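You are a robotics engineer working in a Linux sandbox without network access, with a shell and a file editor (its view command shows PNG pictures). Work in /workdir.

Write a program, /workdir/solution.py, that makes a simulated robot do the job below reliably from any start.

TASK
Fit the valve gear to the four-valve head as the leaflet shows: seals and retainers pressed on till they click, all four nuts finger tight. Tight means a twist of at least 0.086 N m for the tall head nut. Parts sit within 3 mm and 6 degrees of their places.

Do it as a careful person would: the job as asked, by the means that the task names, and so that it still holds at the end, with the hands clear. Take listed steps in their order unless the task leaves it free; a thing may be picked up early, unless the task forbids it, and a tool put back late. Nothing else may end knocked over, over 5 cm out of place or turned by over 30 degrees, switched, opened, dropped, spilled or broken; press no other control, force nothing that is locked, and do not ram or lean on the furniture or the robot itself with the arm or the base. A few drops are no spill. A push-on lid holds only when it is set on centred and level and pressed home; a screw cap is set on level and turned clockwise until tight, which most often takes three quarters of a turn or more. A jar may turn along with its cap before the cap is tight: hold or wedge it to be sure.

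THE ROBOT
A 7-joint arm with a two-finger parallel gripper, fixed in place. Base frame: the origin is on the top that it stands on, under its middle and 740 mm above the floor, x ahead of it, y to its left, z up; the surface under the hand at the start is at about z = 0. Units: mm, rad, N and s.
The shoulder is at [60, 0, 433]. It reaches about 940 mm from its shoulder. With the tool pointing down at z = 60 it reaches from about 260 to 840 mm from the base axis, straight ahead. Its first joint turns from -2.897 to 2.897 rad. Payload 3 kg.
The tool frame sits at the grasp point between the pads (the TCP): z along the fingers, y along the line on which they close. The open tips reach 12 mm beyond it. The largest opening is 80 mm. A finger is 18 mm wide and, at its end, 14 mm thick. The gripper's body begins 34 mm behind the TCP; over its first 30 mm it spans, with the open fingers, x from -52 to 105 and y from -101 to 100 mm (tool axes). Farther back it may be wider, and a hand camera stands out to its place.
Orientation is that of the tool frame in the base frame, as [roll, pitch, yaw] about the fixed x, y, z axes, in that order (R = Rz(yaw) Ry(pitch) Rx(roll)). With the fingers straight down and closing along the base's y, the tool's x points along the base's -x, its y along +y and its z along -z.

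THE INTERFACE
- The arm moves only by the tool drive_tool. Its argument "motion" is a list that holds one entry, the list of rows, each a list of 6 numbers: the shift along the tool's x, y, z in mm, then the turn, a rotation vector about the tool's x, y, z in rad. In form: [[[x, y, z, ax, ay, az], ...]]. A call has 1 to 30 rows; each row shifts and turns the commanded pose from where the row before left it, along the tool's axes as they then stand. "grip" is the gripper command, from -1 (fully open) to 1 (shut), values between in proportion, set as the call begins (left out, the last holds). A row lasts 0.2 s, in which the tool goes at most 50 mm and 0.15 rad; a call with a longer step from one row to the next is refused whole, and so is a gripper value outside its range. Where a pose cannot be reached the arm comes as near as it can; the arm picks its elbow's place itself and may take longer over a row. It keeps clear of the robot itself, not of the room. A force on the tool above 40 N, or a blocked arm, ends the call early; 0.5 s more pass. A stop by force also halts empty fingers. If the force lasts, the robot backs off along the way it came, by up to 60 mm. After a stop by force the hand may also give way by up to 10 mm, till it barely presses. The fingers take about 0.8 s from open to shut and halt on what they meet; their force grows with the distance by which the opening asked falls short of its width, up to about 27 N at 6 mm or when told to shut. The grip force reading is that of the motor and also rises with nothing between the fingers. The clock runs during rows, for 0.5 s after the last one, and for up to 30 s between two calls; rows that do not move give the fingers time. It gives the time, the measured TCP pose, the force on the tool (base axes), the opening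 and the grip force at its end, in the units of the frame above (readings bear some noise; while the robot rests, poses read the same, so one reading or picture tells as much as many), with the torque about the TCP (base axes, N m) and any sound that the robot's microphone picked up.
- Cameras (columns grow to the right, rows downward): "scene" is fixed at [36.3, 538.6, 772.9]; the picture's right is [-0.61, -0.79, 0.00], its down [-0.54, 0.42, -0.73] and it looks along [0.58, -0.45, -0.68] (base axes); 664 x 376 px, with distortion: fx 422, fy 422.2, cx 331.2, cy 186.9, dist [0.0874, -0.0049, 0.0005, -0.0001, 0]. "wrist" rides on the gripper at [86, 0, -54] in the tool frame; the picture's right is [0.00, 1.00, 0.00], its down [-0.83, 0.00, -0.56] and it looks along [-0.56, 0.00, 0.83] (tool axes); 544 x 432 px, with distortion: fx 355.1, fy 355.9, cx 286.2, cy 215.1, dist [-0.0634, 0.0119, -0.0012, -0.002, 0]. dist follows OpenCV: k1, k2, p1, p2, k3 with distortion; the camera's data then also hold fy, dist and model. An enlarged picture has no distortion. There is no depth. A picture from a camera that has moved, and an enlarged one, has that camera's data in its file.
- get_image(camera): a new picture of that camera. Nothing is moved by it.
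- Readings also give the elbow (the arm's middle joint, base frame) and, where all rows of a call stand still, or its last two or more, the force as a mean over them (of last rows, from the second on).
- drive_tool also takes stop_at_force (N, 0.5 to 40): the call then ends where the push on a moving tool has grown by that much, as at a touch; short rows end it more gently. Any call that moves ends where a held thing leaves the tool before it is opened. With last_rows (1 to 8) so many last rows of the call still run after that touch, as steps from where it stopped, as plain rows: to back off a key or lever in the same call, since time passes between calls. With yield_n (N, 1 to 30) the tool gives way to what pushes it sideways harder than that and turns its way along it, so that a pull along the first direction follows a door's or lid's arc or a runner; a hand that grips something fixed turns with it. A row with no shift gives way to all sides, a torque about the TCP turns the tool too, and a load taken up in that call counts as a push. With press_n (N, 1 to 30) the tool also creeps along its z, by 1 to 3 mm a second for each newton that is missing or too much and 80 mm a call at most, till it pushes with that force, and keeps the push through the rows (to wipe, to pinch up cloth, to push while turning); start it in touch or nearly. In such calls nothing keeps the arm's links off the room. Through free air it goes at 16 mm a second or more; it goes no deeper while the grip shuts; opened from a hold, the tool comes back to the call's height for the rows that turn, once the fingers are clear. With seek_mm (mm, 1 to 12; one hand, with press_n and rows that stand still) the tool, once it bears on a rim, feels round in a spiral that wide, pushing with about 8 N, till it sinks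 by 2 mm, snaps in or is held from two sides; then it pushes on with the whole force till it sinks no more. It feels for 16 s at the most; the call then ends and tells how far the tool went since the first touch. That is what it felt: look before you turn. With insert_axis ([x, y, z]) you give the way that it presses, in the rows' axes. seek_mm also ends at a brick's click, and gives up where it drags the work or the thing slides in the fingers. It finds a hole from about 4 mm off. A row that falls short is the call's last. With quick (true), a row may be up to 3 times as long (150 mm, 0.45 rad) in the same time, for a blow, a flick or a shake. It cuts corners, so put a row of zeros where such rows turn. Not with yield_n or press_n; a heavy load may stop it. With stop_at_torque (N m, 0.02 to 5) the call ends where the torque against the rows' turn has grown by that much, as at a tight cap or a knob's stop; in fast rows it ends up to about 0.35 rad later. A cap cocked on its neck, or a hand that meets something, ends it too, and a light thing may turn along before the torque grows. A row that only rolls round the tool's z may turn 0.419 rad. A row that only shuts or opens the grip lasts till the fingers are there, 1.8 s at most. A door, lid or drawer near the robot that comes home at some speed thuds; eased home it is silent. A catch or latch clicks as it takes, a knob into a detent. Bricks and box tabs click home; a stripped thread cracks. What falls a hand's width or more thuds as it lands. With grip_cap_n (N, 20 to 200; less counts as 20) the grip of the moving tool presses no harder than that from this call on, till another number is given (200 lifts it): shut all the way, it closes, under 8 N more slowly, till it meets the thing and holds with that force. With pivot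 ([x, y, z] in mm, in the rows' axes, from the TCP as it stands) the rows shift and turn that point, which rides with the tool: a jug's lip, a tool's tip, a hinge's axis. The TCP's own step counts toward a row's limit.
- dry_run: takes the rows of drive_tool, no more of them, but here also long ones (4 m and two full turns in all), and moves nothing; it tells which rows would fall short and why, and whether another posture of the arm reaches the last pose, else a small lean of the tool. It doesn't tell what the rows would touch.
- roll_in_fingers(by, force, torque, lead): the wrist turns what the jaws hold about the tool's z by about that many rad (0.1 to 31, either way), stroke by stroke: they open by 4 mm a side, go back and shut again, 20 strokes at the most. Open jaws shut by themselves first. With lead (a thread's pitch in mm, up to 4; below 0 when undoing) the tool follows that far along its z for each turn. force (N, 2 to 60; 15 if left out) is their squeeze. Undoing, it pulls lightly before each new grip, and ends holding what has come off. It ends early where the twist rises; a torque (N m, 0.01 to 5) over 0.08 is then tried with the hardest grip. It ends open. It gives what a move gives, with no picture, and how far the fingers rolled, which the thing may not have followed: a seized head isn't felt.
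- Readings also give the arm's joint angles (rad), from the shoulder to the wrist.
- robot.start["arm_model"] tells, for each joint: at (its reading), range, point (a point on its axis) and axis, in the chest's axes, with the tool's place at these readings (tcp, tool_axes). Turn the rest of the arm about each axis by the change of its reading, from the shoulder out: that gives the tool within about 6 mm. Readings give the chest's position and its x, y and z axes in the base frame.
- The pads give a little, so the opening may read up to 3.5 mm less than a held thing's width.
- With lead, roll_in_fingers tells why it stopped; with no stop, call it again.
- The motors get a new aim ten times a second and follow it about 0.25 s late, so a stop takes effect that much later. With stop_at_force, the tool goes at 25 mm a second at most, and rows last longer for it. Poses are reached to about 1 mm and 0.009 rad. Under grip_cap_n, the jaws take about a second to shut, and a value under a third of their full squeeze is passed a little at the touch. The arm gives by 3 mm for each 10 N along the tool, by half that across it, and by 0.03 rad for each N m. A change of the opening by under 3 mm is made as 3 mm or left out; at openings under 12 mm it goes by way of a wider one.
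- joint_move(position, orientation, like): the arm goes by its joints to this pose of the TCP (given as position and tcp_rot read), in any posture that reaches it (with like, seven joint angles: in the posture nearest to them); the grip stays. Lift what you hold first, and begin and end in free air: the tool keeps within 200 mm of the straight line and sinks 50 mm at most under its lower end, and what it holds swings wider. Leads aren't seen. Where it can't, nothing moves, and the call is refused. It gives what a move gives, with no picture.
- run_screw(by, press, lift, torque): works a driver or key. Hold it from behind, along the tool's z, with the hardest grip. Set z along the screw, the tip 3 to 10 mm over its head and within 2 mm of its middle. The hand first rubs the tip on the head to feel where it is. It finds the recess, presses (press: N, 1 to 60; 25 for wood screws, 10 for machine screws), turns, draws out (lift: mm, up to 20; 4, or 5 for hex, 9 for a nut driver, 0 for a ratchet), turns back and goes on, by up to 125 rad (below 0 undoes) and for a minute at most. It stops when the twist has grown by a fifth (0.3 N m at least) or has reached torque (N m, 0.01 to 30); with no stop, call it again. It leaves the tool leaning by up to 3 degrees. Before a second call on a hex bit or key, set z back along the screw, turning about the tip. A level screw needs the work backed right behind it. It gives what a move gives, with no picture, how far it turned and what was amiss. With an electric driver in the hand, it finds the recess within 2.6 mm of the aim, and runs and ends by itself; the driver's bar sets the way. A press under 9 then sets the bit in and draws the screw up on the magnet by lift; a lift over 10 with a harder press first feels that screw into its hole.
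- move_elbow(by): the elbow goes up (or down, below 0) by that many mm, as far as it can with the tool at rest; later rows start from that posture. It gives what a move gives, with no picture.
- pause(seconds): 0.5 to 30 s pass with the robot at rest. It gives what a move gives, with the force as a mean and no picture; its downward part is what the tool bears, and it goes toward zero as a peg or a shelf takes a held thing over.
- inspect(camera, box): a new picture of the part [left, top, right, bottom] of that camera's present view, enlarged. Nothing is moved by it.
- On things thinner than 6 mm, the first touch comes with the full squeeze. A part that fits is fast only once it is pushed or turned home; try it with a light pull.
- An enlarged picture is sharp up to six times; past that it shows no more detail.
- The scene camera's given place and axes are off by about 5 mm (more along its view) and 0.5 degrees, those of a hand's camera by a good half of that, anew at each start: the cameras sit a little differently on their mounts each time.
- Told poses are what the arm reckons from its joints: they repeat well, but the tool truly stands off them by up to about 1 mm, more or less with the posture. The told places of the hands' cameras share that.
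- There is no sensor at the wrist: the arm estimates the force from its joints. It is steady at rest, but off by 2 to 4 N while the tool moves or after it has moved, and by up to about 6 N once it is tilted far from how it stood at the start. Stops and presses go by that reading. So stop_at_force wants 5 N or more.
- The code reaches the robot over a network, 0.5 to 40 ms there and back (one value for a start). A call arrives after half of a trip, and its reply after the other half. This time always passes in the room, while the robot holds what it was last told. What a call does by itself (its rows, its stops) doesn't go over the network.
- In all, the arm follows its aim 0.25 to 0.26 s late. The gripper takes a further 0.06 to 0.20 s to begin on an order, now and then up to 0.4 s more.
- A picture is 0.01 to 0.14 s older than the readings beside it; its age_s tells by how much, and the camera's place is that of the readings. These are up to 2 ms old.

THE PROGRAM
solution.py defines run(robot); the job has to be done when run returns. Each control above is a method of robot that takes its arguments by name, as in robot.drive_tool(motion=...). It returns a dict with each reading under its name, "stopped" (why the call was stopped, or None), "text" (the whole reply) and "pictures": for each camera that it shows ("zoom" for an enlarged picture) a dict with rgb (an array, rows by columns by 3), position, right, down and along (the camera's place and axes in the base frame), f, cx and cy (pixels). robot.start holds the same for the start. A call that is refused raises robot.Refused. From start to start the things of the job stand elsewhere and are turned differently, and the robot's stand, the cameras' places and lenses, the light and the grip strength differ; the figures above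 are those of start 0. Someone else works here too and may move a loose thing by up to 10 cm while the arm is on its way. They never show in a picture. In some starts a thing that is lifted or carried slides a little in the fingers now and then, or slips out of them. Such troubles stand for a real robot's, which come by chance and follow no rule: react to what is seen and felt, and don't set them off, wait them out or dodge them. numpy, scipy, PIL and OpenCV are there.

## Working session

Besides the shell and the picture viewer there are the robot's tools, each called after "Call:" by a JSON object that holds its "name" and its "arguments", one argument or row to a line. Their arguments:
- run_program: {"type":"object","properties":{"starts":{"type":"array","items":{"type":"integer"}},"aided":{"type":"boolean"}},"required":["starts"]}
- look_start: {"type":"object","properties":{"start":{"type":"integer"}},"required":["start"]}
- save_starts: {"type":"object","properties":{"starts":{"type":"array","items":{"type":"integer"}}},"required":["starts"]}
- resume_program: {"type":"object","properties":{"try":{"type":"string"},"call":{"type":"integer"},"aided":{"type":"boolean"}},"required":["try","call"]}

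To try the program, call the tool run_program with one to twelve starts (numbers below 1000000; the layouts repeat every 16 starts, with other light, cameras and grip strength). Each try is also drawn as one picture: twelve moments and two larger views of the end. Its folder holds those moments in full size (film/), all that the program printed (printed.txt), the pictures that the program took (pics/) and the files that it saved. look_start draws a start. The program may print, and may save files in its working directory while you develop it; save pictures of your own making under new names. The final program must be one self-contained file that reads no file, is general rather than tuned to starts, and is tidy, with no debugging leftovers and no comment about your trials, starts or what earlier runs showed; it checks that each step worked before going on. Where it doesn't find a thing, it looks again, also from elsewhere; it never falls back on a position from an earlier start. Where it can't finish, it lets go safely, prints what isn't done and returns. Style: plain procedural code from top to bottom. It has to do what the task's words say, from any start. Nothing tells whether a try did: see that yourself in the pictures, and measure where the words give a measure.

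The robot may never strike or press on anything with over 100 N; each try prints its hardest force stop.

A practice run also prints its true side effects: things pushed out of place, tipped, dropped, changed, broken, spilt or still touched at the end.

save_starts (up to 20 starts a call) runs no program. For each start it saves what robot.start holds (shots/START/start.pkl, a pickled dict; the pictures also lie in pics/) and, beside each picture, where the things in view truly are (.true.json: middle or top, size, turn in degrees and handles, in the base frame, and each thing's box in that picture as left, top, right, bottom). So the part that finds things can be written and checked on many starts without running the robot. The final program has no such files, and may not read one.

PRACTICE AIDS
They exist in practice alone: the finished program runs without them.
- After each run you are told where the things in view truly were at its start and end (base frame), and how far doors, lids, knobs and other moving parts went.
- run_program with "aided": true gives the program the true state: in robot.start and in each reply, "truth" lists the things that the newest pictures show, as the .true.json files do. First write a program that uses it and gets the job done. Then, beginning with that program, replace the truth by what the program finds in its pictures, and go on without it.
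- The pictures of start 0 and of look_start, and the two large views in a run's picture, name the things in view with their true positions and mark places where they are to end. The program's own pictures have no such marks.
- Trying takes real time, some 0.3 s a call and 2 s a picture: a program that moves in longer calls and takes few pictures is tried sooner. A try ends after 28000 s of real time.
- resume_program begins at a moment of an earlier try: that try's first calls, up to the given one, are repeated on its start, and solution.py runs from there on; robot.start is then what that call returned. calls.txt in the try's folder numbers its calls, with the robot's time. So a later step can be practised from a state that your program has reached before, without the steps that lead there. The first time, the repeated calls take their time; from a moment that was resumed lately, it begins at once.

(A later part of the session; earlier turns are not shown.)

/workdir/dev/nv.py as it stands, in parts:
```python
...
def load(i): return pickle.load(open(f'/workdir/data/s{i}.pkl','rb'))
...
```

```bash
cd /workdir && cat src/50_parts.py src/60_grasp.py
```

```text
# ---------------------------------------------------------------- finding the loose parts

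COUNT = dict(seal=4, spring=4, retainer=4, camshaft=1, dowel=2, carrier=1, nut=4)
SMALL = dict(seal=(6, 6.5), spring=(17, 11.5), retainer=(6, 11), dowel=(8, 6), nut=(8, 6.5))  # half height, radius
TINTS = dict(seal=(-0.68, 0.08), spring=(-0.3, -0.52), retainer=(0.03, 0.4), nut=(-0.15, -0.28), dowel=(-0.08, -0.1))
SURE = dict(seal=0.55, spring=0.42, retainer=0.55, camshaft=0.45, dowel=0.55, carrier=0.5, nut=0.58)  # share of edges
FINE = [1, 0.7, 0.5, 0.3, 0.2, 0.2]


def cover(pic, solids, margin):
    """The mask of the picture that the solids take up, widened by so many pixels."""
    mask = np.zeros(pic['rgb'].shape[:2], np.uint8)
    for _, corners in solids:
        uv, depth = project(pic, corners)
        if depth.min() > 5:
            cv2.fillConvexPoly(mask, cv2.convexHull(np.clip(uv, -9000, 9000).astype(np.int32)), 1)
    return cv2.dilate(mask, np.ones((2 * margin + 1,) * 2, np.uint8)) > 0


def spots(pic, size, least):
    """Places at which something of about this radius stands out from the ground: how clearly, where, and its tint."""
    scale = pic['f'] / (pic['T'][2, 3] - BOARD_TOP)
    rgb = cv2.GaussianBlur(pic['rgb'], (0, 0), 0.8 * scale)
    L = np.log(rgb.astype(np.float32) + 8)
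    d = L - np.log(cv2.medianBlur(rgb, 2 * int((14 + 1.5 * size) * scale) + 1).astype(np.float32) + 8)
    odd = np.sqrt(4 * (np.diff(d) ** 2).sum(2) + d.mean(2) ** 2)
    odd[cover(pic, fixtures(), 2) | cover(pic, pic['screens'], int(12 * scale))] = 0
    strength, weight, mean = (cv2.GaussianBlur(a, (0, 0), size * scale / 2) for a in (odd, odd ** 2, L * odd[..., None] ** 2))
    peaks = np.argwhere((strength > least) & (strength == cv2.dilate(strength, np.ones((int(2 * size * scale) | 1,) * 2))))
    out = []
    for v, u in peaks:
        around = sample(strength, (circle(3 * size * scale) + (u, v))[None])[0]
        clear = strength[v, u] - 0.8 * np.minimum(around[:16], around[16:]).max()
        point = at_height(pic, (u, v), BOARD_TOP + size / 2)[0]
        if clear > least and on_table(point) and min(u, v, odd.shape[1] - u, odd.shape[0] - v) > 8:
            out.append((clear, point, -np.diff(mean[v, u] / weight[v, u] - S['wood'])))
    return out


def ground(p):
    """The height of the table, the board or the head's plate under a point."""
    x, y, _ = apply(inverse(S['board']), p)
    on_plate, on_board = abs(x) < 87 and abs(y) < 79, abs(x) < 351 and -151 < y < 131
    return S['board'][2, 3] + (21.5 if on_plate else BOARD_TOP if on_board else 0)


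def attitudes(kind):
    """Ways in which a part may stand, lie or lean, each with the height of its origin."""
    if kind == 'camshaft':
        return [(spin('z', a) @ spin('x', b), 17 + 40 * abs(b)) for a in np.arange(0, 6.28, 0.1309) for b in (-0.2, 0, 0.2)]
    if kind == 'carrier':
        return [(spin('z', a), 0) for a in np.arange(0, 3.14, 0.1122)]
    half, radius = SMALL[kind]
    out = []
    for tilt in np.radians([0, 30, 60, 90] + [125, 155, 180] * (kind in ('seal', 'retainer', 'nut'))):
        count = max(int(21 * np.sin(tilt)), 3 if kind == 'nut' else 1)
        out += [(spin('z', 2 * np.pi * k / count + 0.35 * k * (count == 3)) @ spin('y', tilt) @ spin('z', np.pi / 6),
                 np.hypot(half * np.cos(tilt), radius * np.sin(tilt))) for k in range(count)]
    return out


def sighted(pic, point, height):
    """The point on the line of sight through the given one that is so high over the ground."""
    uv = project(pic, point)[0]
    return at_height(pic, uv, ground(at_height(pic, uv, BOARD_TOP + height)[0]) + height)[0]


def rested(kind, T, pics):
    """The pose squared up with the ground, if the part stands or lies flat on it."""
    half, radius = SMALL[kind]
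    axis = T[:3, 2]
    flat = abs(axis[2]) < 0.7
    aim = unit(axis * (1, 1, 0)) if flat else np.array([0, 0, np.sign(axis[2])])
    if angle(axis, aim) > 0.25:
        return T
    height = radius if flat else half
    p = sighted(pics[0], T[:3, 3], height) if len(pics) == 1 else (*T[:2, 3], ground(T[:3, 3]) + height)
    R = twist(unit(np.cross(axis, aim)) * angle(axis, aim)) @ T[:3, :3]
    if len(pics) > 1 and abs(p[2] - T[2, 3]) > 3:
        return T
    return fit(MODELS[kind], pose(p, R), pics, FINE, (2, 2, 0.05, 0.001, 0.001, 0.1))


def identify(kind, point, pics, radius):
    """The pose of a part of this kind near the point: its worth, the confirmed share of its edges and the pose."""
    guesses = [pose(sighted(pics[0], point, height)) @ R for R, height in attitudes(kind)]
    rise = 3 if len(pics) > 1 else 0.3
    if kind in SMALL:
        worth, share, T = search(MODELS[kind], guesses, pics, radius, [1.5] + FINE, keep=8, density=3,
                                 loose=(3, 3, rise, 0.15, 0.15, 0.15))
        return worth, share, rested(kind, T, pics)
    M, reaches, loose = MODELS['shaft' if kind == 'camshaft' else kind], [3, 2, 1.5, 1, 0.7, 0.5, 0.4], (9, 9, 3, 0.15, 0.15, 0.15)
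    worth, share, T = search(M, guesses, pics, radius, reaches, keep=6, density=1, loose=loose)
    if kind == 'camshaft':
        rolls = [T @ spin('y', a) for a in np.arange(0, 6.28, 0.1745)]
        rolls.sort(key=lambda U: np.dot(agreement(MODELS[kind], U, pics, 0.5), (-1, 0.4)))
        worth, share, T = search(MODELS[kind], rolls[:4], pics, 1, reaches[3:], loose=loose)
    return worth, share, T


def add(kind, T):
    S['things'].append(dict(kind=kind, T=T, tries=0))
    return S['things'][-1]


def missing(kind):
    return COUNT[kind] - sum(k == kind for k, _ in S['fitted']) - sum(thing['kind'] == kind for thing in S['things'])


def claimed(point, eye, margin):
    """Whether a known part lies on the line of sight to this point."""
    solids = [solid for thing in S['things'] for solid in shapes(thing['kind'], thing['T'])]
    beyond = point + unit(point - eye) * 30
    return hidden(beyond[None], eye, [(planes, corners + margin * unit(corners - corners.mean(0))) for planes, corners in solids], -margin)[0]


def large_part(kind, wide, guesses):
    """Look for the camshaft or the carrier in a wide picture, and make sure of it in an enlarged one."""
    M = MODELS['shaft' if kind == 'camshaft' else kind]
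    known = [solid for thing in S['things'] for solid in shapes(thing['kind'], thing['T'])]
    bare = dict(rgb=wide['rgb'], f=wide['f'], c=wide['c'], T=wide['T'], screens=[], blank=cover(wide, fixtures() + known + wide['screens'], 3))
    h, w = wide['rgb'].shape[:2]
    places = at_height(wide, [(w * a, h * b) for a in (0.3, 0.7) for b in (0.28, 0.72)], 10)
    turns = attitudes(kind)[1::3] if kind == 'camshaft' else attitudes(kind)
    ranked = sorted((slide(M, pose(p + (0, 0, height)) @ R, bare, 130, 0.8) for p in places for R, height in turns), key=lambda c: -c[0])
    tried = []
    for worth, T in ranked[:60]:
        point = T[:3, 3] + (0, 0, 20 * (kind == 'carrier'))
        if len(tried) == guesses or not on_table(point) or any(np.linalg.norm(point - p) < 45 for p in tried):
            continue
        if worth > (-0.11 if kind == 'camshaft' else -0.03) * outline(M, T, bare)[3].sum():
            tried.append(point)
            pic = screened(photo(point, 170))
            _, share, T = identify(kind, T[:3, 3], [pic], 25)
            save('big_%s_%d' % (kind, share * 100), pic, [(MODELS[kind], T)]); print('  big', kind, round(worth), round(share, 2), vec(T))
            if share > SURE[kind] and len(showing(MODELS[kind], T, pic)) > 350:
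                return add(kind, T)


def on_table(point):
    x, y, _ = apply(inverse(S['board']), point)
    return abs(x) < 520 and -200 < y < 330


def screened(pic):
    pic['screens'] += fixtures() + shapes('board', S['board'])[:1]
    return pic


def scan(centre, least):
    """From where the camera is, find the parts around a point that aren't known yet."""
    wide = photo(centre, 9999)
    for kind in ('carrier', 'camshaft'):
        if missing(kind):
            large_part(kind, wide, 3)
    size, found = np.array(S['lens']['rgb'].shape[1::-1]), []
    for corner in ((0, 0), (1, 0), (0, 1), (1, 1)):
        found += spots(enlarge(size * corner, 1.9), 7, least)
    seen = []
    for clear, point, tint in sorted(found, key=lambda c: -c[0]):
        off = {kind: np.linalg.norm(tint - TINTS[kind]) for kind in SMALL}
        kinds = [kind for kind in SMALL if missing(kind) and off[kind] < min(0.35, min(off.values()) + 0.16)]
        if kinds and all(np.linalg.norm(point - p) > 11 for p in seen) and not claimed(point, wide['T'][:3, 3], 4):
            seen.append(point)
            pic = screened(photo(point, 60))
            (worth, share, T), kind = max(((identify(kind, point, [pic], 14), kind) for kind in kinds), key=lambda c: c[0][0])
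            pic['meta'] = (point, tint, clear, kind, share)
            save('%s_%d' % (kind, share * 100), pic, [(MODELS[kind], T)]); print('  spot', round(clear, 2), tint, kind, round(worth), round(share, 2), T[:3, 3], round(np.degrees(angle(T[:3, 2], (0, 0, 1)))))
            if share > SURE[kind]:
                add(kind, T)
    return wide


# ---------------------------------------------------------------- taking parts and setting them down

# For fitting: the height of the finger tips over the part's origin, the width there, and the headings in the part's frame.
GRIPS = dict(seal=(-3.5, 13, range(0, 360, 10)), spring=(3, 23, range(0, 360, 10)), retainer=(2.2, 13, range(0, 360, 10)),
             dowel=(2, 12, range(0, 360, 10)), nut=(-2, 13, range(0, 360, 60)), camshaft=(13.6, 70.6, (0, 180)),
             carrier=(30.5, 17.1, (90, 270)))
TILTS = np.radians([-32, -25, -20, -15, -10, -5, 0, 5, 10, 15, 20, 25, 30, 35, 40, 45, 50])


def clasp(point, heading, tilt, x, z):
    """The tool in a part's frame, holding it so that this point of it is at x, z between the pads."""
    return facing(point, np.radians(heading), np.radians(tilt)) @ shift(-x, 0, -z)


def fitting_grips(kind):
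    tips, width, headings = GRIPS[kind]
    if kind == 'camshaft':
        return [(clasp((0, 0, 0), h, t, 0, 12 + tips), width) for h in headings for t in (0, -10, 10)]
    return [(clasp((0, 0, tips), h, 0, 0, 12), width) for h in headings]


def other_grips(kind, T):
    """Grips by which a part can be moved to a better place or turned over."""
    if kind == 'camshaft':
        return ([(spin('y', np.radians(roll)) @ clasp((0, -2, 0), h, t, 0, 7), 26) for roll in range(0, 360, 10)
                 for h in (90, 270) for t in range(-30, 31, 10)]
                + [(clasp((0, 0, 0), h, t, 0, 12 + GRIPS[kind][0]), 70.6) for h in (0, 180) for t in range(0, 360, 5)])
    if kind == 'carrier':
        return [(clasp((0, 0, 34), h, t, 0, z), width) for h, width in ((90, 17.1), (270, 17.1), (0, 55.4), (180, 55.4))
                for t in range(-50, 51, 10) for z in (7, 9)]
    half, radius = SMALL[kind]
    up = T[2, :3]
    F = spin('z', np.arctan2(up[1], up[0]) if np.hypot(*up[:2]) > 0.05 else 0) @ shift(z=-1.25 * (kind == 'retainer'))
    out = []
    for E, width, headings in ((F, 2 * radius + 1.5 * (kind == 'nut'), range(0, 360, 15)), (F @ spin('x', np.pi / 2), 2 * half, (0, 180))):
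        for H in (E @ clasp((0, 0, 0), h, t, 0, 0) for h in headings for t in range(0, 360, 5)):
            if up @ H[:3, 2] < -0.62 and abs(up @ H[:3, 1]) < 0.45:
                out += [(H @ shift(-x, 0, -z), width) for x in (-4, -2, 0, 2, 4) for z in (5, 7, 9)]
    return out


def opening(width):
    return min(width + 8, 80)


def rate(thing, grips, price):
    """The best of these grips that the arm can take without touching anything else: price, grip, width and index."""
    T = thing['T']
    tools, widths = T @ np.array([H for H, _ in grips]), np.array([width for _, width in grips])
    price = np.where(tools[:, 2, 2] < -0.62, price + 6 * tools[:, 2, 1] ** 2, np.inf)
    others, own = obstacles(thing), relief(shapes(thing['kind'], T), T[:3, 3], 260, 1, 0.3, 0)[0]
    for margin, spacing, fine in ((0.6, 30, np.inf), (0.6, 2.5, np.inf), (2, 2.5, 2.0), (4, 2.5, 0.8), (7, 2.5, 0.3)):
        heights, corner, cell = relief(others, T[:3, 3], 260, 1, margin, 1.0)
        for width in set(widths):
            i = np.flatnonzero(np.isfinite(price) & (widths == width))
            clear = headroom((np.maximum(heights, own), corner, cell), tools[i], hand_points(opening(width), spacing)) > 0
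            price[i[~clear]] += fine
        if margin == 0.6 and spacing == 2.5:
            ranked = np.argsort(price)
            price[ranked[700:]] = np.inf
            i = np.flatnonzero(np.isfinite(price))
            if not len(i):
                break
            price[i] += reachable(tools[i])[1] + 0.3 * np.minimum(reachable(shift(z=45) @ tools[i])[1], 5)
    best = price.argmin()
    return price[best], grips[best][0], widths[best], best


def outcomes(kind, grips):
    """For each grip the best way to set the part down: what remains to be done then, the tool's tilt and its height."""
    G = inverse(np.array([H for H, _ in grips]))
    corners = np.concatenate([c for _, c in MODELS[kind]['solids']])[::3]
    hand, left, heights = hand_points(30, 30), [], []
    for tilt in TILTS:
        up = facing((0, 0, 0), 0, tilt)[2]
        row = up @ G
        low, floor = (row[:, :3] @ corners.T).min(1) + row[:, 3], (hand @ up[:3]).min() - 1
        lean = np.degrees(np.arccos(np.clip(row[:, 2], -1, 1)))
        if kind in ('spring', 'dowel'):
            lean = np.minimum(lean, 180 - lean)
        if kind == 'camshaft':
            todo = lean / 40 + (row[:, 1] / 0.1) ** 2
        else:
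            rests = ((0, 35, 0), (129, 12, 4), (180, 15, 7)) if kind == 'retainer' else ((0, 14, 0), (90, 12, 4), (180, 14, 7))
            todo = np.min([more + ((lean - at) / within) ** 2 for at, within, more in rests], 0)
        left.append(todo + (np.maximum(low - floor, 0) / 2.5) ** 2 + 0.3 * tilt ** 2)
        heights.append(-np.minimum(low, floor))
    best = np.argmin(left, 0)
    return np.min(left, 0), TILTS[best], np.array(heights)[best, np.arange(len(best))]


def plan(thing, seat):
    """How to take a part: straight to its seat if it can be, else to a free place where it will stand better."""
    kind, T = thing['kind'], thing['T']
    if kind in ('spring', 'dowel') and T[2, 2] < 0:
        T = thing['T'] = T @ spin('x', np.pi)
    grips = fitting_grips(kind)
    price = np.array([approach(kind, seat, inverse(H))[0] for H, _ in grips]) if kind == 'camshaft' else np.zeros(len(grips))
    price, H, width, _ = rate(thing, grips, price)
    if price < 4:
        return dict(price=price, H=H, width=width, tilt=None)
    grips = other_grips(kind, T)
    left, tilts, heights = outcomes(kind, grips)
    depth = inverse(np.array([H for H, _ in grips]))[:, [0, 2], 3]
    extra = 0.01 * depth[:, 0] ** 2 + 0.05 * depth[:, 1] if kind in SMALL else 0.5 * np.array([width > 50 for _, width in grips])
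    other, H2, width2, i = rate(thing, grips, left + extra)
    if price <= other + 4:
        return dict(price=price, H=H, width=width, tilt=None)
    return dict(price=other + 4, H=H2, width=width2, tilt=tilts[i], height=heights[i])


def approach(kind, seat, G, headings=(90, 270)):
    """The tool pose that holds the part in its seat, of those that the part's symmetry allows, with its price."""
    goal = S['head'] @ seat
    tools = [goal @ inverse(G)]
    if kind != 'camshaft':
        now = np.arctan2(-G[0, 1], -G[0, 0])
        turns = (0, np.pi) if kind == 'carrier' else np.radians(headings) - now
        tools = [goal @ spin('z', a) @ inverse(G) for a in turns]
    tools = np.array(tools)
    price = reachable(shift(z=30) @ tools)[1]
    return price.min(), tools[price.argmin()]


def examine(thing, radius=14):
    """Look closely at a part from above. False if it isn't there."""
    kind = thing['kind']
    middle = thing['T'][:3, 3] + (0, 0, 20 * (kind == 'carrier'))
    if not view(middle, 170 if kind in SMALL else 240, by=0.15):
        return False
    thing['pics'] = [closeup(thing, radius)]
    _, share, T = identify(kind, thing['T'][:3, 3], thing['pics'], radius)
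    save('ex_%s_%d' % (kind, share * 100), thing['pics'][0], [(MODELS[kind], T)]); print('  examine', kind, round(share, 2), T[:3, 3], T[:3, 3] - thing['T'][:3, 3], round(np.degrees(angle(T[:3, 2], (0, 0, 1)))))
    if share > SURE[kind]:
        thing['T'] = T
    return share > SURE[kind]


def closeup(thing, radius):
    kind = thing['kind']
    span = 2 * radius + (30 if kind == 'spring' else 20 if kind in SMALL else 115)
    pic = screened(photo(thing['T'][:3, 3] + (0, 0, 20 * (kind == 'carrier')), span))
    pic['screens'] += [solid for other in S['things'] if other is not thing for solid in shapes(other['kind'], other['T'])]
    return pic


def take(thing, seat):
    """Plan a grip, check the part's place from just above it and pick it up. The plan comes back, or None."""
    kind = thing['kind']
    way = plan(thing, seat)
    for _ in range(3):
        print('  plan', round(way['price'], 2), 'width', way['width'], 'tool z', (thing['T'] @ way['H'])[:3, 2], 'G', inverse(way['H'])[:3, 3], 'set', way['tilt'] and np.degrees(way['tilt']))
        if not np.isfinite(way['price']):
            return None
        tool = thing['T'] @ way['H']
        if not travel(shift(z=28) @ tool, opening(way['width'])):
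            return None
        pics = [closeup(thing, 10), thing['pics'][0]]
        _, _, T = identify(kind, thing['T'][:3, 3], pics, 6)
        T = fit(MODELS[kind], T, pics[:1], FINE, (2, 2, 0.01, 1e-4, 1e-4, 0.05))
        share = np.divide(*agreement(MODELS[kind], T, pics[:1], 0.25))
        save('hov_%s_%d' % (kind, share * 100), pics[0], [(MODELS[kind], T)]); print('  hover', round(share, 2), T[:3, 3] - thing['T'][:3, 3], round(np.degrees(angle(T[:3, 2], (0, 0, 1)))))
        if share < SURE[kind]:
            return None
        thing['T'] = alike(kind, T, thing['T'])
        goal = thing['T'] @ way['H']
        if apart(goal, tool) < 2 and np.linalg.norm(rotvec(goal[:3, :3] @ tool[:3, :3].T)) < 0.06:
            break
        way = plan(thing, seat)
    else:
        return None
    settle(shift(z=20) @ goal)
    reply = settle(goal, step=5, stop_at_force=10); brief(reply, '  down'); print('  miss', vec(inverse(goal) @ S['tool']))
    if reply['stopped'] and apart(S['tool'], goal) > 2:
        drive(shift(z=28) @ goal)
        return None
    G = inverse(S['tool']) @ thing['T']
    if kind in SMALL:
        G[1, 3] = 0
    brief(jaws(10 if kind == 'seal' else 0), '  shut')
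    S['things'] = [other for other in S['things'] if other is not thing]
    S['held'] = dict(thing, G=G)
    brief(drive(shift(z=12) @ goal, step=4), '  lift')
    return way


def alike(kind, T, model_pose):
    """Of the poses that look the same as T, the nearest to the given one."""
    count = dict(camshaft=1, carrier=2, nut=6).get(kind, 360)
    flips = [np.eye(4)] + [spin('x', np.pi)] * (kind in ('spring', 'dowel'))
    turns = twist(np.outer(np.arange(count) * 2 * np.pi / count, (0, 0, 1)))
    options = np.concatenate([(T @ F)[:3, :3] @ turns for F in flips])
    return pose(T[:3, 3], options[np.sum(options * model_pose[:3, :3], (1, 2)).argmax()])


def free_place(way):
    """A tool pose that sets the held part down on a clear part of the board, where it is easy to take again."""
    held = S['held']
    G, big = held['G'], held['kind'] not in SMALL
    places = np.array([(x, y, BOARD_TOP) for x in range(-300, 301, 15) for y in range(-110, 96, 15)], float)
    edge = np.minimum(349 - np.abs(places[:, 0]), 139 - np.abs(places[:, 1] + 10))
    places = apply(S['board'], places)
    heights, corner, cell = relief(obstacles(), S['board'][:3, 3], 420, 3, 1, 0)
    room = cv2.distanceTransform((heights < S['board'][2, 3] + BOARD_TOP + 2).astype(np.uint8), cv2.DIST_L2, 5) * cell
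    room = -above((room, corner, cell), places * (1, 1, 0))
    price = np.maximum((100 if big else 70) - np.minimum(room, edge + 15), 0) / 10
    price += (np.maximum(np.abs(np.hypot(places[:, 0] - 60, places[:, 1]) - 480) - 90, 0) / 60) ** 2
    price += (np.linalg.norm(places - S['tool'][:3, 3], axis=1) + np.linalg.norm(places - S['head'][:3, 3], axis=1)) / 400
    price += [sum(1.5 * (np.linalg.norm(p - q) < 50) for q in S['used']) for p in places]
    ranked = [i for i in np.argsort(price) if room[i] > (66 if big else 24) and edge[i] > (60 if big else 20)][:25]
    tools, prices = [], []
    for i in ranked:
        for heading in np.radians(np.arange(0, 360, 15)):
            T = facing(places[i] + (0, 0, way['height']), heading, way['tilt'])
            tools.append(pose(np.r_[-(T[:3, :3] @ G[:3, 3])[:2], 0]) @ T)
            prices.append(price[i] + (big and 0.5 * angle((T @ G)[:3, 1], S['head'][:3, 1])))
    if not tools:
        return None
    tools = np.array(tools)
    Q, price = reachable(tools)
    price += prices + 0.2 * np.abs(Q - S['joints']).max(1)
    chart = relief(obstacles(), S['board'][:3, 3], 600, 2, 6, 0.5)
    price[headroom(chart, tools, hand_points(opening(way['width']), 5)) < 0] = np.inf
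    return tools[price.argmin()] if np.isfinite(price.min()) else None


def set_down(way):
    """Put the held part on a free place and let go of it."""
    goal = free_place(way)
    print('  place', vec(inverse(S['head']) @ goal @ S['held']['G']))
    travel(shift(z=15) @ goal)
    brief(drive(shift(z=0.3) @ goal, step=4, stop_at_force=7), '  set')
    held, S['held'] = S['held'], None
    thing = add(held['kind'], S['tool'] @ held['G'])
    thing['tries'] = held['tries'] + 1
    S['used'].append(thing['T'][:3, 3])
    jaws(opening(way['width']))
    drive(shift(z=35) @ S['aim'], step=10)
    return thing
```

```bash
cd /workdir && cat exp/dbg.py exp/e4.py exp/e5.py exp/e6.py mk.sh mont.sh; cat runs/016_start0/printed.txt | cut -c1-220 | head -120
```

```text
import pickle, time
np.set_printoptions(precision=2, suppress=True, linewidth=170)
def vec(T): return np.r_[T[:3,3], np.degrees(rotvec(T[:3,:3]))]
def brief(r, tag=''):
    print(tag, 't%.1f' % r['t'], 'p', np.array(r['position']), 'F', np.array(r['force']), 'M', r['wrist_torque'], 'gap', r['finger_gap'], 'gf', r['gripper_force'], 'STOP %s' % r['stopped'] if r['stopped'] else '',
          {k: v for k, v in r.items() if k not in ('t','position','force','wrist_torque','finger_gap','gripper_force','stopped','pictures','text','truth','arm_model','tcp_rot','joint angles','elbow','chest position','chest axes','stops so far','mean force',"joints allow a turn about the tool's z of")} or '')
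    return r
def drawn(pic, items=()):
    im = pic['rgb'].copy()
    for M, T in items:
        for u, v in outline(M, T, pic)[1][::2]:
            cv2.circle(im, (int(u*16), int(v*16)), 12, (255,0,255), -1, cv2.LINE_AA, 4)
    return im
def save(name, pic, items=()):
    S['n'] = S.get('n', 0) + 1
    cv2.imwrite('d%03d_%s.jpg' % (S['n'], name), drawn(pic, items)[..., ::-1])
    pickle.dump(({k: v for k, v in pic.items() if isinstance(k, str)}, [T for M, T in items]), open('d%03d_%s.pkl' % (S['n'], name), 'wb'))
def dump(name='state'):
    pickle.dump({k: v for k, v in S.items() if k not in ('robot', 'maps')}, open(name + '.pkl', 'wb'))
def restore(robot, path):
    S.update(pickle.load(open(path, 'rb'))); S['robot'] = robot; note(robot.start); S['n'] = 0
def jgo(T):
    Q, ok = postures(T); r = swing(T, Q[0]); return r
def headfit(tag='head'):
    pic = photo(apply(S['head'], (0, 0, 85)), 190)
    pic['screens'] += S.get('extra', [])
    s, f, T = search(MODELS['head'], [pose((*S['head'][:2, 3], S['board'][2, 3])) @ spin('z', np.arctan2(*S['head'][1::-1, 0]))], [pic], 4, [1, .6, .4, .3, .3], keep=1, loose=(3, 3, .01, 1e-5, 1e-5, .01))
    print(tag, vec(T), round(f, 2)); S['head'] = T; save(tag, pic, [(MODELS['head'], T)]); return T
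def setup(robot, x, y, a):
    begin(robot); S['head'] = pose((x, y, .7)) @ spin('z', a)
    rad = np.arctan2(y, x - 60)
    jgo(viewpoint((x, y, 75), rad, 0.3, 260))
    print('cal', calibrate(), vec(inverse(S['mount']) @ S['camera']))
    headfit()
def look(kind, T, heading, dist=150, tilt=0.0, flat=True):
    jgo(viewpoint(T[:3, 3], heading, tilt, dist))
    pic = photo(T[:3, 3], 50 if kind not in ('camshaft', 'carrier') else 150)
    s, f, T = search(MODELS[kind], [T], [pic], 5, [1, .7, .5, .3, .2, .2], keep=1, density=4, loose=(3, 3, .5, .003, .003, .003) if flat else (3, 3, .5, .1, .1, .1))
    print('look', kind, vec(T), round(f, 2)); save(kind, pic, [(MODELS[kind], T)]); return T
def inhand(kind, G, span=45):
    pic = photo((S['tool'] @ G)[:3, 3], span); tool = pic['tool']
    T = fit(MODELS[kind], tool @ G, [pic], [1.5, 1, .7, .5, .3, .2, .2], (.7, .5, 2, .02, .1, .02), tool[:3, :3])
    G2 = inverse(tool) @ T
    print('inhand', kind, G[:3, 3], '->', G2[:3, 3], np.degrees(rotvec(G2[:3, :3] @ G[:3, :3].T)), round(np.divide(*agreement(MODELS[kind], T, [pic], .2)), 2)); save('in_' + kind, pic, [(MODELS[kind], T)])
    return G2
def grab(kind, T, heading, tips, width, ask=0, tilt=0.0, at=None, lift=30):
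    """tips: height of the finger tips over the part's origin"""
    p = T[:3, 3] if at is None else apply(T, at)
    grasp = facing(p + (0, 0, tips + 12), heading, tilt)
    drive(shift(z=60) @ grasp, gap=width + 10); settle(shift(z=0) @ grasp, step=15)
    print('miss', vec(inverse(grasp) @ S['tool']))
    G = inverse(S['tool']) @ T
    brief(jaws(ask), 'shut'); brief(drive(shift(z=lift) @ grasp, step=15), 'lift')
    return G
def over(G, at, z, heading):
    R = facing((0, 0, 0), heading)[:3, :3]
    return pose(apply(S['head'], (*at, z)) - R @ G[:3, 3], R)
def creep(G, at, zs, heading, force=25):
    for z in zs:
        r = brief(drive(over(G, at, z, heading), step=3, stop_at_force=force), 'z%.1f' % z); print('    at', apply(inverse(S['head']), (S['tool'] @ G)[:3, 3]))
        if r['stopped']: break
def high(z=200):
    drive(pose((*S['aim'][:2, 3], z), S['aim'][:3, :3]))
def get(kind, seat, near=None):
    for k in range(6):
        things = [t for t in S['things'] if t['kind'] == kind]
        thing = things[0] if k == 0 and near is None else min(things, key=lambda t: np.linalg.norm(t['T'][:2, 3] - near))
        t0 = time.process_time()
        if examine(thing, 25 if thing['tries'] else 14):
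            way = take(thing, seat); print('  cpu', round(time.process_time() - t0, 1))
            if way and way['tilt'] is None: return way
            if way:
                near = set_down(way)['T'][:2, 3]; continue
        print('LOST'); near = thing['T'][:2, 3]; S['things'] = [t for t in S['things'] if t is not thing]
        view(thing['T'][:3, 3], 400); scan(thing['T'][:3, 3], 0.22)
def hover(kind, seat, z, heading=None):
    G = S['held']['G']
    price, tool = approach(kind, seat, G)
    if heading is not None: tool = over(G, seat[:2, 3], seat[2, 3], np.arctan2(*S['head'][1::-1, 0]) + heading)
    travel(shift(z=z) @ tool); S['extra'] = shapes(kind, S['tool'] @ G) + [s for k, T in S['fitted'] for s in shapes(k, S['head'] @ T)]
    H0 = S['head']; headfit(); G2 = S['held']['G'] = inhand(kind, G, 45 if kind in SMALL else 130)
    tool = S['head'] @ inverse(H0) @ tool
    if kind in SMALL: return pose((tool @ G)[:3, 3] - (tool @ G2)[:3, 3]) @ tool
    return tool @ G @ inverse(G2)
def down(tool, zs, force):
    for z in zs:
        r = brief(drive(shift(z=z) @ tool, step=3, stop_at_force=force), '  z%.1f' % z); print('      at', apply(inverse(S['head']), (S['tool'] @ S['held']['G'])[:3, 3]))
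        if r['stopped']: break
    return r
def leave(kind, seat, gap, span=60):
    brief(jaws(gap), '  open'); S['held'] = None; drive(shift(z=45) @ S['aim'], step=15)
    check(kind, seat, span); S['fitted'].append((kind, seat))
def check(kind, seat, span=60):
    T0 = S['head'] @ seat; pic = screened(photo(T0[:3, 3], span)); best = []
    for dz in range(-4, 22, 2):
        T = fit(MODELS[kind], T0 @ shift(z=dz), [pic], FINE, (.3, .3, 2, .01, .01, .1), T0[:3, :3]); best.append((np.divide(*agreement(MODELS[kind], T, [pic])), T))
    f, T = max(best, key=lambda c: c[0]); print('  check', round(f, 2), vec(inverse(S['head']) @ T)); save('chk_' + kind, pic, [(MODELS[kind], T)])
def run(robot):
    begin(robot); t0 = time.process_time()
    S.update(things=[], fitted=[])
    scene = straightened(robot.start['pictures']['scene'])
    rough = spot_board([scene])
    S['board'] = S['head'] = rough; S['leaflet'] = shift(z=-500)
    goal = vantage(apply(rough, (0, 0, 70)), 440); 
    high(370); jgo(goal); print('cal', calibrate())
    S['board'] = S['head'] = match_head(rough, photo(apply(rough, (0, 0, 70)), 290)); print('head', vec(S['head']))
    wide = photo(apply(rough, (0, 0, 70)), 9999)
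    S['leaflet'] = match_leaflet([wide]); print('leaflet', vec(inverse(S['head']) @ S['leaflet']))
    P = np.dstack([*np.meshgrid(np.r_[-250:-100:5, 100:250:5], np.arange(-110, 120, 5)), np.full((46, 60), 12)])
    L, seen = colours(wide, apply(S['board'], P)); S['wood'] = np.median(L[seen], 0)
    along = np.arctan2(*S['board'][1::-1, 0])
    for x in (0, 250, -250):
        centre = apply(S['board'], (x, 10, 12))
        print('view', view(centre, 440, headings=[along + k * np.pi / 4 for k in range(8)]), S['joints'], 'cpu', time.process_time() - t0)
        pic = scan(centre, 0.22); save('wide', pic)
    print('missing', {k: missing(k) for k in COUNT if missing(k)}, 'cpu', time.process_time() - t0); dump()
def run(robot):
    restore(robot, '/workdir/runs/014_start0/state.pkl'); S['used'] = []
    for kind, z, near in (('seal', 82.3, (874, -94)), ('spring', 83.3, (875, -5)), ('retainer', 103, (506, -113))):
        seat = shift(33, 15, z); print(kind)
        way = get(kind, seat, near)
        tool = hover(kind, seat, 110 + SMALL[kind][0] + 25 - z)
        settle(shift(z=113 + SMALL[kind][0] - z) @ tool)
        if kind == 'seal':
            down(tool, (28, 20, 6), 10); brief(jaws(0)); down(tool, (-4,), 30)
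        if kind == 'spring': down(tool, (20, 1, -3), 8)
        if kind == 'retainer': down(tool, (9, 5, 2, 0, -2, -4, -6, -8), 25)
        leave(kind, seat, opening(way['width']))
    dump()
def run(robot):
    restore(robot, '/workdir/runs/015_start0/state.pkl')
    kind = 'camshaft'; seat = shift(z=89)
    way = get(kind, seat, (400, 44)); brief(robot.pause(seconds=1), 'wait')
    G = inhand(kind, S['held']['G'], 130)
    tool = hover(kind, seat, 55); dump('cam')
    settle(shift(z=34) @ tool); down(tool, (14,), 8); settle(shift(z=10) @ tool); down(tool, (5, 2, 0, -2), 8)
    leave(kind, seat, 78, 140)
    dump()
#!/bin/bash
cd /workdir
if [ "$1" = final ]; then cat src/*.py > solution.py; else cat src/*.py exp/dbg.py exp/$1.py > solution.py; fi
python3 -c "import solution" && wc -l solution.py
#!/bin/bash
# mont.sh RUNDIR cols scale [glob]
cd /workdir; python3 dev/mont.py /tmp/m.png $2 $3 runs/$1/${4:-d*.jpg}
  examine camshaft 0.64 [402.53  44.03  32.97] [ 0.01 -0.08 -0.62] 2
  plan 5.15 width 26.0 tool z [ 0.12 -0.4  -0.91] G [ 1.88 -0.    7.68] set 20.0
  hover 0.63 [ 0.23 -0.35 -0.76] 3
  down t259.8 p [402.4  48.6  38.6] F [-0.2  0.1  0.7] M [0.14, -0.01, 0.04] gap 33.6 gf 0.0  
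  miss [-0.03 -0.07 -0.16 -0.23 -0.05  0.14]
  shut t260.7 p [402.4  48.6  38.7] F [-0.6 -0.1  0.9] M [0.13, -0.01, -0.01] gap 23.8 gf 26.8  
  lift t261.8 p [402.3  48.5  50.8] F [ 1.3  2.6 -2.8] M [-0.01, 0.13, -0.24] gap 23.8 gf 26.9  
  cpu 6.0
  place [-194.18   -4.84   30.25    0.05   -9.53    0.17]
  set t268.4 p [733.7  19.7  36.2] F [-1.7 -0.1 -1.9] M [0.32, -0.13, 0.11] gap 23.8 gf 27.2  
  examine camshaft 0.56 [721.77  15.2   27.97] [-11.9   -0.03  -1.51] 23
  plan 4.53 width 26.0 tool z [ 0.06  0.02 -1.  ] G [ 2. -0.  7.] set 0.0
  hover 0.65 [ 0.69 -0.16  0.87] 26
  plan 4.79 width 26.0 tool z [-0.07  0.02 -1.  ] G [ 2. -0.  7.] set 0.0
  hover 0.55 [-0.18  0.07 -0.33] 27
  down t304.7 p [722.6  17.2  34. ] F [-0.5 -0.9  1.9] M [0.21, -0.01, -0.14] gap 33.4 gf 0.0  
  miss [-0.19 -0.07  1.53  0.1  -0.18  0.16]
  shut t305.9 p [722.5  17.2  34.4] F [-1.6  0.2  3.5] M [0.07, -0.08, -0.13] gap 24.8 gf 27.2  
  lift t307.0 p [722.2  17.   46.3] F [ 0.7  0.4 -2.8] M [-0.02, -0.02, -0.34] gap 24.8 gf 27.0  
  cpu 9.6
  place [-194.17   -4.84   31.89    0.13   30.2     0.17]
  set t311.2 p [733.8  17.2  35.3] F [-0.3  0.5 -1. ] M [0.02, -0.07, -0.09] gap 24.8 gf 27.4  
  examine camshaft 0.58 [741.07  15.17  27.92] [ 7.33  0.15 -1.9 ] 9
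  plan 0.01 width 70.6 tool z [-0.03  0.02 -1.  ] G [-0.   0.  25.6] set None
  hover 0.61 [ 0.55 -0.53  1.26] 12
  down t331.9 p [741.9  14.   56.7] F [-0.6  0.   4.8] M [0.27, 0.06, 0.02] gap 79.8 gf 0.1  
  miss [-1.21 -0.11 -1.9  -0.39 -0.28 -0.02]
  shut t333.4 p [741.6  14.2  55.2] F [0.4 0.3 4.5] M [0.07, 0.19, 0.02] gap 0.0 gf 21.2  
  lift t334.6 p [740.3  14.4  65.7] F [0.4 1.1 0.2] M [0.01, 0.07, -0.07] gap 0.0 gf 21.3  
  cpu 6.0
wait t336.1 p [740.3  14.4  65.6] F [0.4 1.  0.3] M [0.03, 0.07, -0.07] gap 0.0 gf 21.5  
inhand camshaft [ 1.35 -0.08 27.49] -> [ 1.26  0.02 26.28] [ 0.31 -0.04 -0.07] 0.15
head [ 540.09   10.21    0.64   -0.     -0.   -179.92] 0.8
inhand camshaft [ 1.35 -0.08 27.49] -> [ 1.45 -0.23 25.92] [-0.11 -0.23  0.11] 0.11
  z14.0 t346.2 p [546.   10.5 127.5] F [-0.3  1.4  0.6] M [0.11, -0.01, 0.09] gap 0.0 gf 20.6  
      at [  0.11  -0.22 101.6 ]
  z5.0 t347.8 p [546.3  10.5 118.4] F [-0.8  0.3  1.1] M [0.07, -0.06, 0.07] gap 0.0 gf 21.0  
      at [-0.24 -0.22 92.49]
  z2.0 t348.5 p [546.4  10.3 115.6] F [-0.3  1.2  1.9] M [0.0, 0.02, 0.13] gap 0.0 gf 21.3  
      at [-0.34 -0.02 89.69]
  z0.0 t349.2 p [546.3  10.6 113.4] F [ 0.3 -0.6  1.8] M [0.2, 0.01, 0.14] gap 0.0 gf 21.4  
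      at [-0.19 -0.32 87.5 ]
  z-2.0 t350.0 p [546.   10.4 111.1] F [0.6 0.3 1.2] M [0.2, 0.02, 0.13] gap 0.0 gf 21.1  
      at [ 0.11 -0.17 85.2 ]
  open t351.3 p [545.7  11.  111.8] F [-0.8  0.2  0.6] M [0.22, 0.0, 0.06] gap 77.7 gf 0.0  
  check 0.16 [-0.03 -0.05 88.11 -0.04  0.    1.67]
```

View /workdir/start0/pics/000_scene.png

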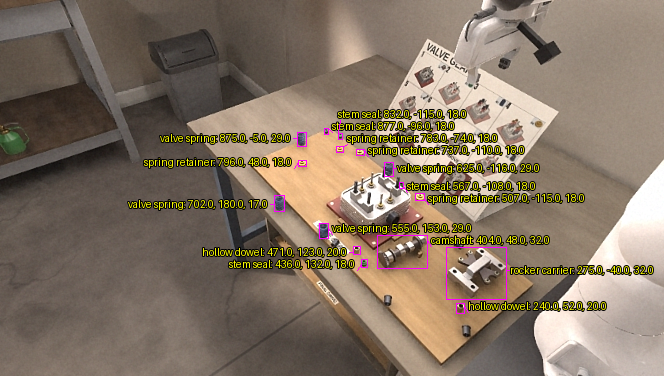

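```bash
cd /workdir && ls runs/016_start0 runs/016_start0/pics | head -60; cat dev/mont.py; ls data; ls runs
```

```text
runs/016_start0:
calls.txt
cam.pkl
d001_ex_camshaft_64.jpg
d001_ex_camshaft_64.pkl
d002_hov_camshaft_63.jpg
d002_hov_camshaft_63.pkl
d003_ex_camshaft_56.jpg
d003_ex_camshaft_56.pkl
d004_hov_camshaft_65.jpg
d004_hov_camshaft_65.pkl
d005_hov_camshaft_54.jpg
d005_hov_camshaft_54.pkl
d006_ex_camshaft_58.jpg
d006_ex_camshaft_58.pkl
d007_hov_camshaft_60.jpg
d007_hov_camshaft_60.pkl
d008_in_camshaft.jpg
d008_in_camshaft.pkl
d009_head.jpg
d009_head.pkl
d010_in_camshaft.jpg
d010_in_camshaft.pkl
d011_chk_camshaft.jpg
d011_chk_camshaft.pkl
film
film.png
pics
printed.txt
solution.py
state.pkl

runs/016_start0/pics:
205_zoom.json
205_zoom.png
209_zoom.json
209_zoom.png
227_zoom.json
227_zoom.png
231_zoom.json
231_zoom.png
236_zoom.json
236_zoom.png
251_zoom.json
251_zoom.png
255_zoom.json
255_zoom.png
265_zoom.json
265_zoom.png
269_zoom.json
269_zoom.png
270_zoom.json
270_zoom.png
283_zoom.json
283_zoom.png
import sys
from PIL import Image, ImageDraw
def mont(files, out, cols=3, scale=1.0, label=True):
    ims=[Image.open(f).convert('RGB') for f in files]
    ims=[i.resize((int(i.width*scale),int(i.height*scale)),Image.LANCZOS) for i in ims]
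    w=max(i.width for i in ims); h=max(i.height for i in ims)
    M=Image.new('RGB',(w*min(cols,len(ims)),h*((len(ims)+cols-1)//cols)))
    for j,i in enumerate(ims):
        if label: ImageDraw.Draw(i).text((3,3),files[j].split('/')[-1],fill=(255,255,0))
        M.paste(i,((j%cols)*w,(j//cols)*h))
    M.save(out)
if __name__=='__main__':
    mont(sys.argv[4:],sys.argv[1],int(sys.argv[2]),float(sys.argv[3]))
cal.pkl
cam.pkl
head.pkl
leaf.pkl
parts.pkl
s0.pkl
s1.pkl
s10.pkl
s11.pkl
s12.pkl
s13.pkl
s14.pkl
s15.pkl
s2.pkl
s3.pkl
s4.pkl
s5.pkl
s6.pkl
s7.pkl
s8.pkl
s9.pkl
truth.pkl
002_start1
003_start0
004_start0
005_start0
006_start0
007_start0
007_start1
007_start2
007_start3
008_start10
008_start11
008_start12
008_start13
008_start14
008_start15
008_start4
008_start5
008_start6
008_start7
008_start8
008_start9
009_start0
010_start0
011_start0
012_start0
012_start10
013_start0
013_start10
014_start0
015_start0
016_start0
```

```bash
cd /workdir && python3 dev/mont.py /tmp/m.png 3 1 runs/016_start0/pics/{205,209,227,231,251,255}_zoom.png
```

```text
(no output)
```

View /tmp/m.png

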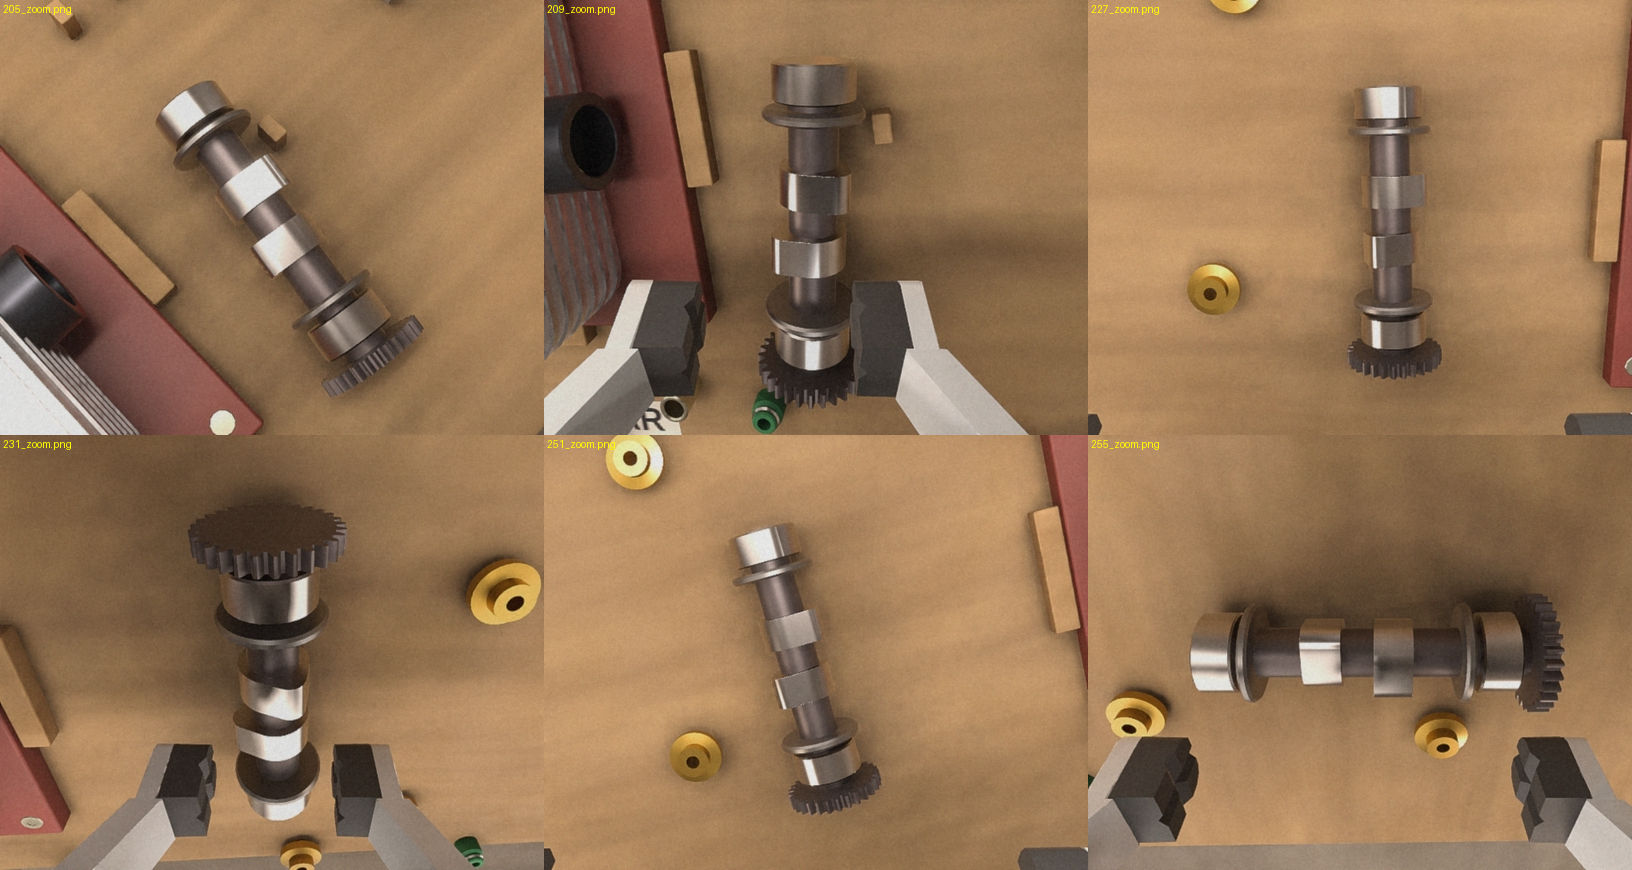

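```bash
cd /workdir && python3 - <<'E'
import pickle, numpy as np
np.set_printoptions(precision=2, suppress=True, linewidth=170)
t=pickle.load(open('data/truth.pkl','rb'))
print(type(t), list(t)[:3] if isinstance(t,dict) else len(t))
for i in range(16):
    for x in t[i]:
        n=x['name'] if isinstance(x,dict) else x[0]
        if 'cam' in n or 'carrier' in n: print(i, x)
E
```

```text
<class 'dict'> [0, 1, 2]
0 {'name': 'camshaft', 'centre': [404.0, 48.0, 32.0], 'size': [35.0, 109.0, 35.0], 'yaw': 172.0, 'tilt': 3, 'foot_top_z': [12.0, 53.0]}
0 {'name': 'rocker carrier', 'centre': [275.0, -40.0, 32.0], 'size': [76.0, 104.0, 40.0], 'yaw': 180.0, 'tilt': 0, 'foot_top_z': [12.0, 52.0]}
1 {'name': 'camshaft', 'centre': [264.0, 467.0, 22.0], 'size': [35.0, 109.0, 35.0], 'yaw': 84.0, 'tilt': 101, 'foot_top_z': [-8.0, 53.0]}
1 {'name': 'rocker carrier', 'centre': [175.0, 260.0, 32.0], 'size': [76.0, 104.0, 40.0], 'yaw': -180.0, 'tilt': 0, 'foot_top_z': [12.0, 52.0]}
2 {'name': 'camshaft', 'centre': [357.0, 140.0, 28.0], 'size': [35.0, 109.0, 35.0], 'yaw': -1.0, 'tilt': 11, 'foot_top_z': [7.0, 50.0]}
2 {'name': 'rocker carrier', 'centre': [186.0, 333.0, 27.0], 'size': [76.0, 104.0, 40.0], 'yaw': 26.0, 'tilt': 8, 'foot_top_z': [0.0, 54.0]}
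3 {'name': 'camshaft', 'centre': [290.0, 230.0, 35.0], 'size': [35.0, 109.0, 35.0], 'yaw': 180.0, 'tilt': 0, 'foot_top_z': [18.0, 53.0]}
3 {'name': 'rocker carrier', 'centre': [175.0, 210.0, 32.0], 'size': [76.0, 104.0, 40.0], 'yaw': 180.0, 'tilt': 0, 'foot_top_z': [12.0, 52.0]}
4 {'name': 'camshaft', 'centre': [79.0, -293.0, 16.0], 'size': [35.0, 109.0, 35.0], 'yaw': 2.0, 'tilt': 169, 'foot_top_z': [-5.0, 38.0]}
4 {'name': 'rocker carrier', 'centre': [210.0, -175.0, 32.0], 'size': [76.0, 104.0, 40.0], 'yaw': 90.0, 'tilt': 0, 'foot_top_z': [12.0, 52.0]}
5 {'name': 'camshaft', 'centre': [121.0, 342.0, 22.0], 'size': [35.0, 109.0, 35.0], 'yaw': 89.0, 'tilt': 15, 'foot_top_z': [-8.0, 53.0]}
5 {'name': 'rocker carrier', 'centre': [254.0, 154.0, 32.0], 'size': [76.0, 104.0, 40.0], 'yaw': 6.0, 'tilt': 0, 'foot_top_z': [12.0, 52.0]}
6 {'name': 'camshaft', 'centre': [269.0, 167.0, 22.0], 'size': [35.0, 109.0, 35.0], 'yaw': 40.0, 'tilt': 15, 'foot_top_z': [-8.0, 53.0]}
6 {'name': 'rocker carrier', 'centre': [245.0, -39.0, 27.0], 'size': [76.0, 104.0, 40.0], 'yaw': -37.0, 'tilt': 8, 'foot_top_z': [0.0, 54.0]}
7 {'name': 'camshaft', 'centre': [367.0, -121.0, 22.0], 'size': [35.0, 109.0, 35.0], 'yaw': -24.0, 'tilt': 15, 'foot_top_z': [-8.0, 53.0]}
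7 {'name': 'rocker carrier', 'centre': [160.0, -175.0, 32.0], 'size': [76.0, 104.0, 40.0], 'yaw': 90.0, 'tilt': 0, 'foot_top_z': [12.0, 52.0]}
8 {'name': 'camshaft', 'centre': [340.0, 230.0, 35.0], 'size': [35.0, 109.0, 35.0], 'yaw': 180.0, 'tilt': 0, 'foot_top_z': [18.0, 53.0]}
8 {'name': 'rocker carrier', 'centre': [225.0, 210.0, 32.0], 'size': [76.0, 104.0, 40.0], 'yaw': -180.0, 'tilt': 0, 'foot_top_z': [12.0, 52.0]}
9 {'name': 'camshaft', 'centre': [296.0, 179.0, 22.0], 'size': [35.0, 109.0, 35.0], 'yaw': 33.0, 'tilt': 15, 'foot_top_z': [-8.0, 53.0]}
9 {'name': 'rocker carrier', 'centre': [260.0, -40.0, 32.0], 'size': [76.0, 104.0, 40.0], 'yaw': 12.0, 'tilt': 0, 'foot_top_z': [12.0, 52.0]}
10 {'name': 'camshaft', 'centre': [764.0, 194.0, 24.0], 'size': [35.0, 109.0, 35.0], 'yaw': 147.0, 'tilt': 95, 'foot_top_z': [-1.0, 49.0]}
10 {'name': 'rocker carrier', 'centre': [696.0, 400.0, 32.0], 'size': [76.0, 104.0, 40.0], 'yaw': 45.0, 'tilt': 0, 'foot_top_z': [12.0, 52.0]}
11 {'name': 'camshaft', 'centre': [272.0, -191.0, 34.0], 'size': [35.0, 109.0, 35.0], 'yaw': -43.0, 'tilt': 11, 'foot_top_z': [5.0, 62.0]}
11 {'name': 'rocker carrier', 'centre': [312.0, -19.0, 32.0], 'size': [76.0, 104.0, 40.0], 'yaw': -133.0, 'tilt': 0, 'foot_top_z': [12.0, 52.0]}
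12 {'name': 'camshaft', 'centre': [239.0, 142.0, 22.0], 'size': [35.0, 109.0, 35.0], 'yaw': 17.0, 'tilt': 15, 'foot_top_z': [-8.0, 53.0]}
12 {'name': 'rocker carrier', 'centre': [237.0, -11.0, 32.0], 'size': [76.0, 104.0, 40.0], 'yaw': 135.0, 'tilt': 0, 'foot_top_z': [12.0, 52.0]}
13 {'name': 'camshaft', 'centre': [460.0, 333.0, 28.0], 'size': [35.0, 109.0, 35.0], 'yaw': 107.0, 'tilt': 11, 'foot_top_z': [7.0, 50.0]}
13 {'name': 'rocker carrier', 'centre': [122.0, 311.0, 28.0], 'size': [76.0, 104.0, 40.0], 'yaw': 5.0, 'tilt': 15, 'foot_top_z': [-2.0, 57.0]}
14 {'name': 'camshaft', 'centre': [290.0, 180.0, 35.0], 'size': [35.0, 109.0, 35.0], 'yaw': 180.0, 'tilt': 0, 'foot_top_z': [18.0, 53.0]}
14 {'name': 'rocker carrier', 'centre': [209.0, 109.0, 27.0], 'size': [76.0, 104.0, 40.0], 'yaw': -174.0, 'tilt': 8, 'foot_top_z': [0.0, 54.0]}
15 {'name': 'camshaft', 'centre': [325.0, 157.0, 28.0], 'size': [35.0, 109.0, 35.0], 'yaw': 167.0, 'tilt': 17, 'foot_top_z': [-5.0, 62.0]}
15 {'name': 'rocker carrier', 'centre': [225.0, 210.0, 32.0], 'size': [76.0, 104.0, 40.0], 'yaw': -180.0, 'tilt': 0, 'foot_top_z': [12.0, 52.0]}
```

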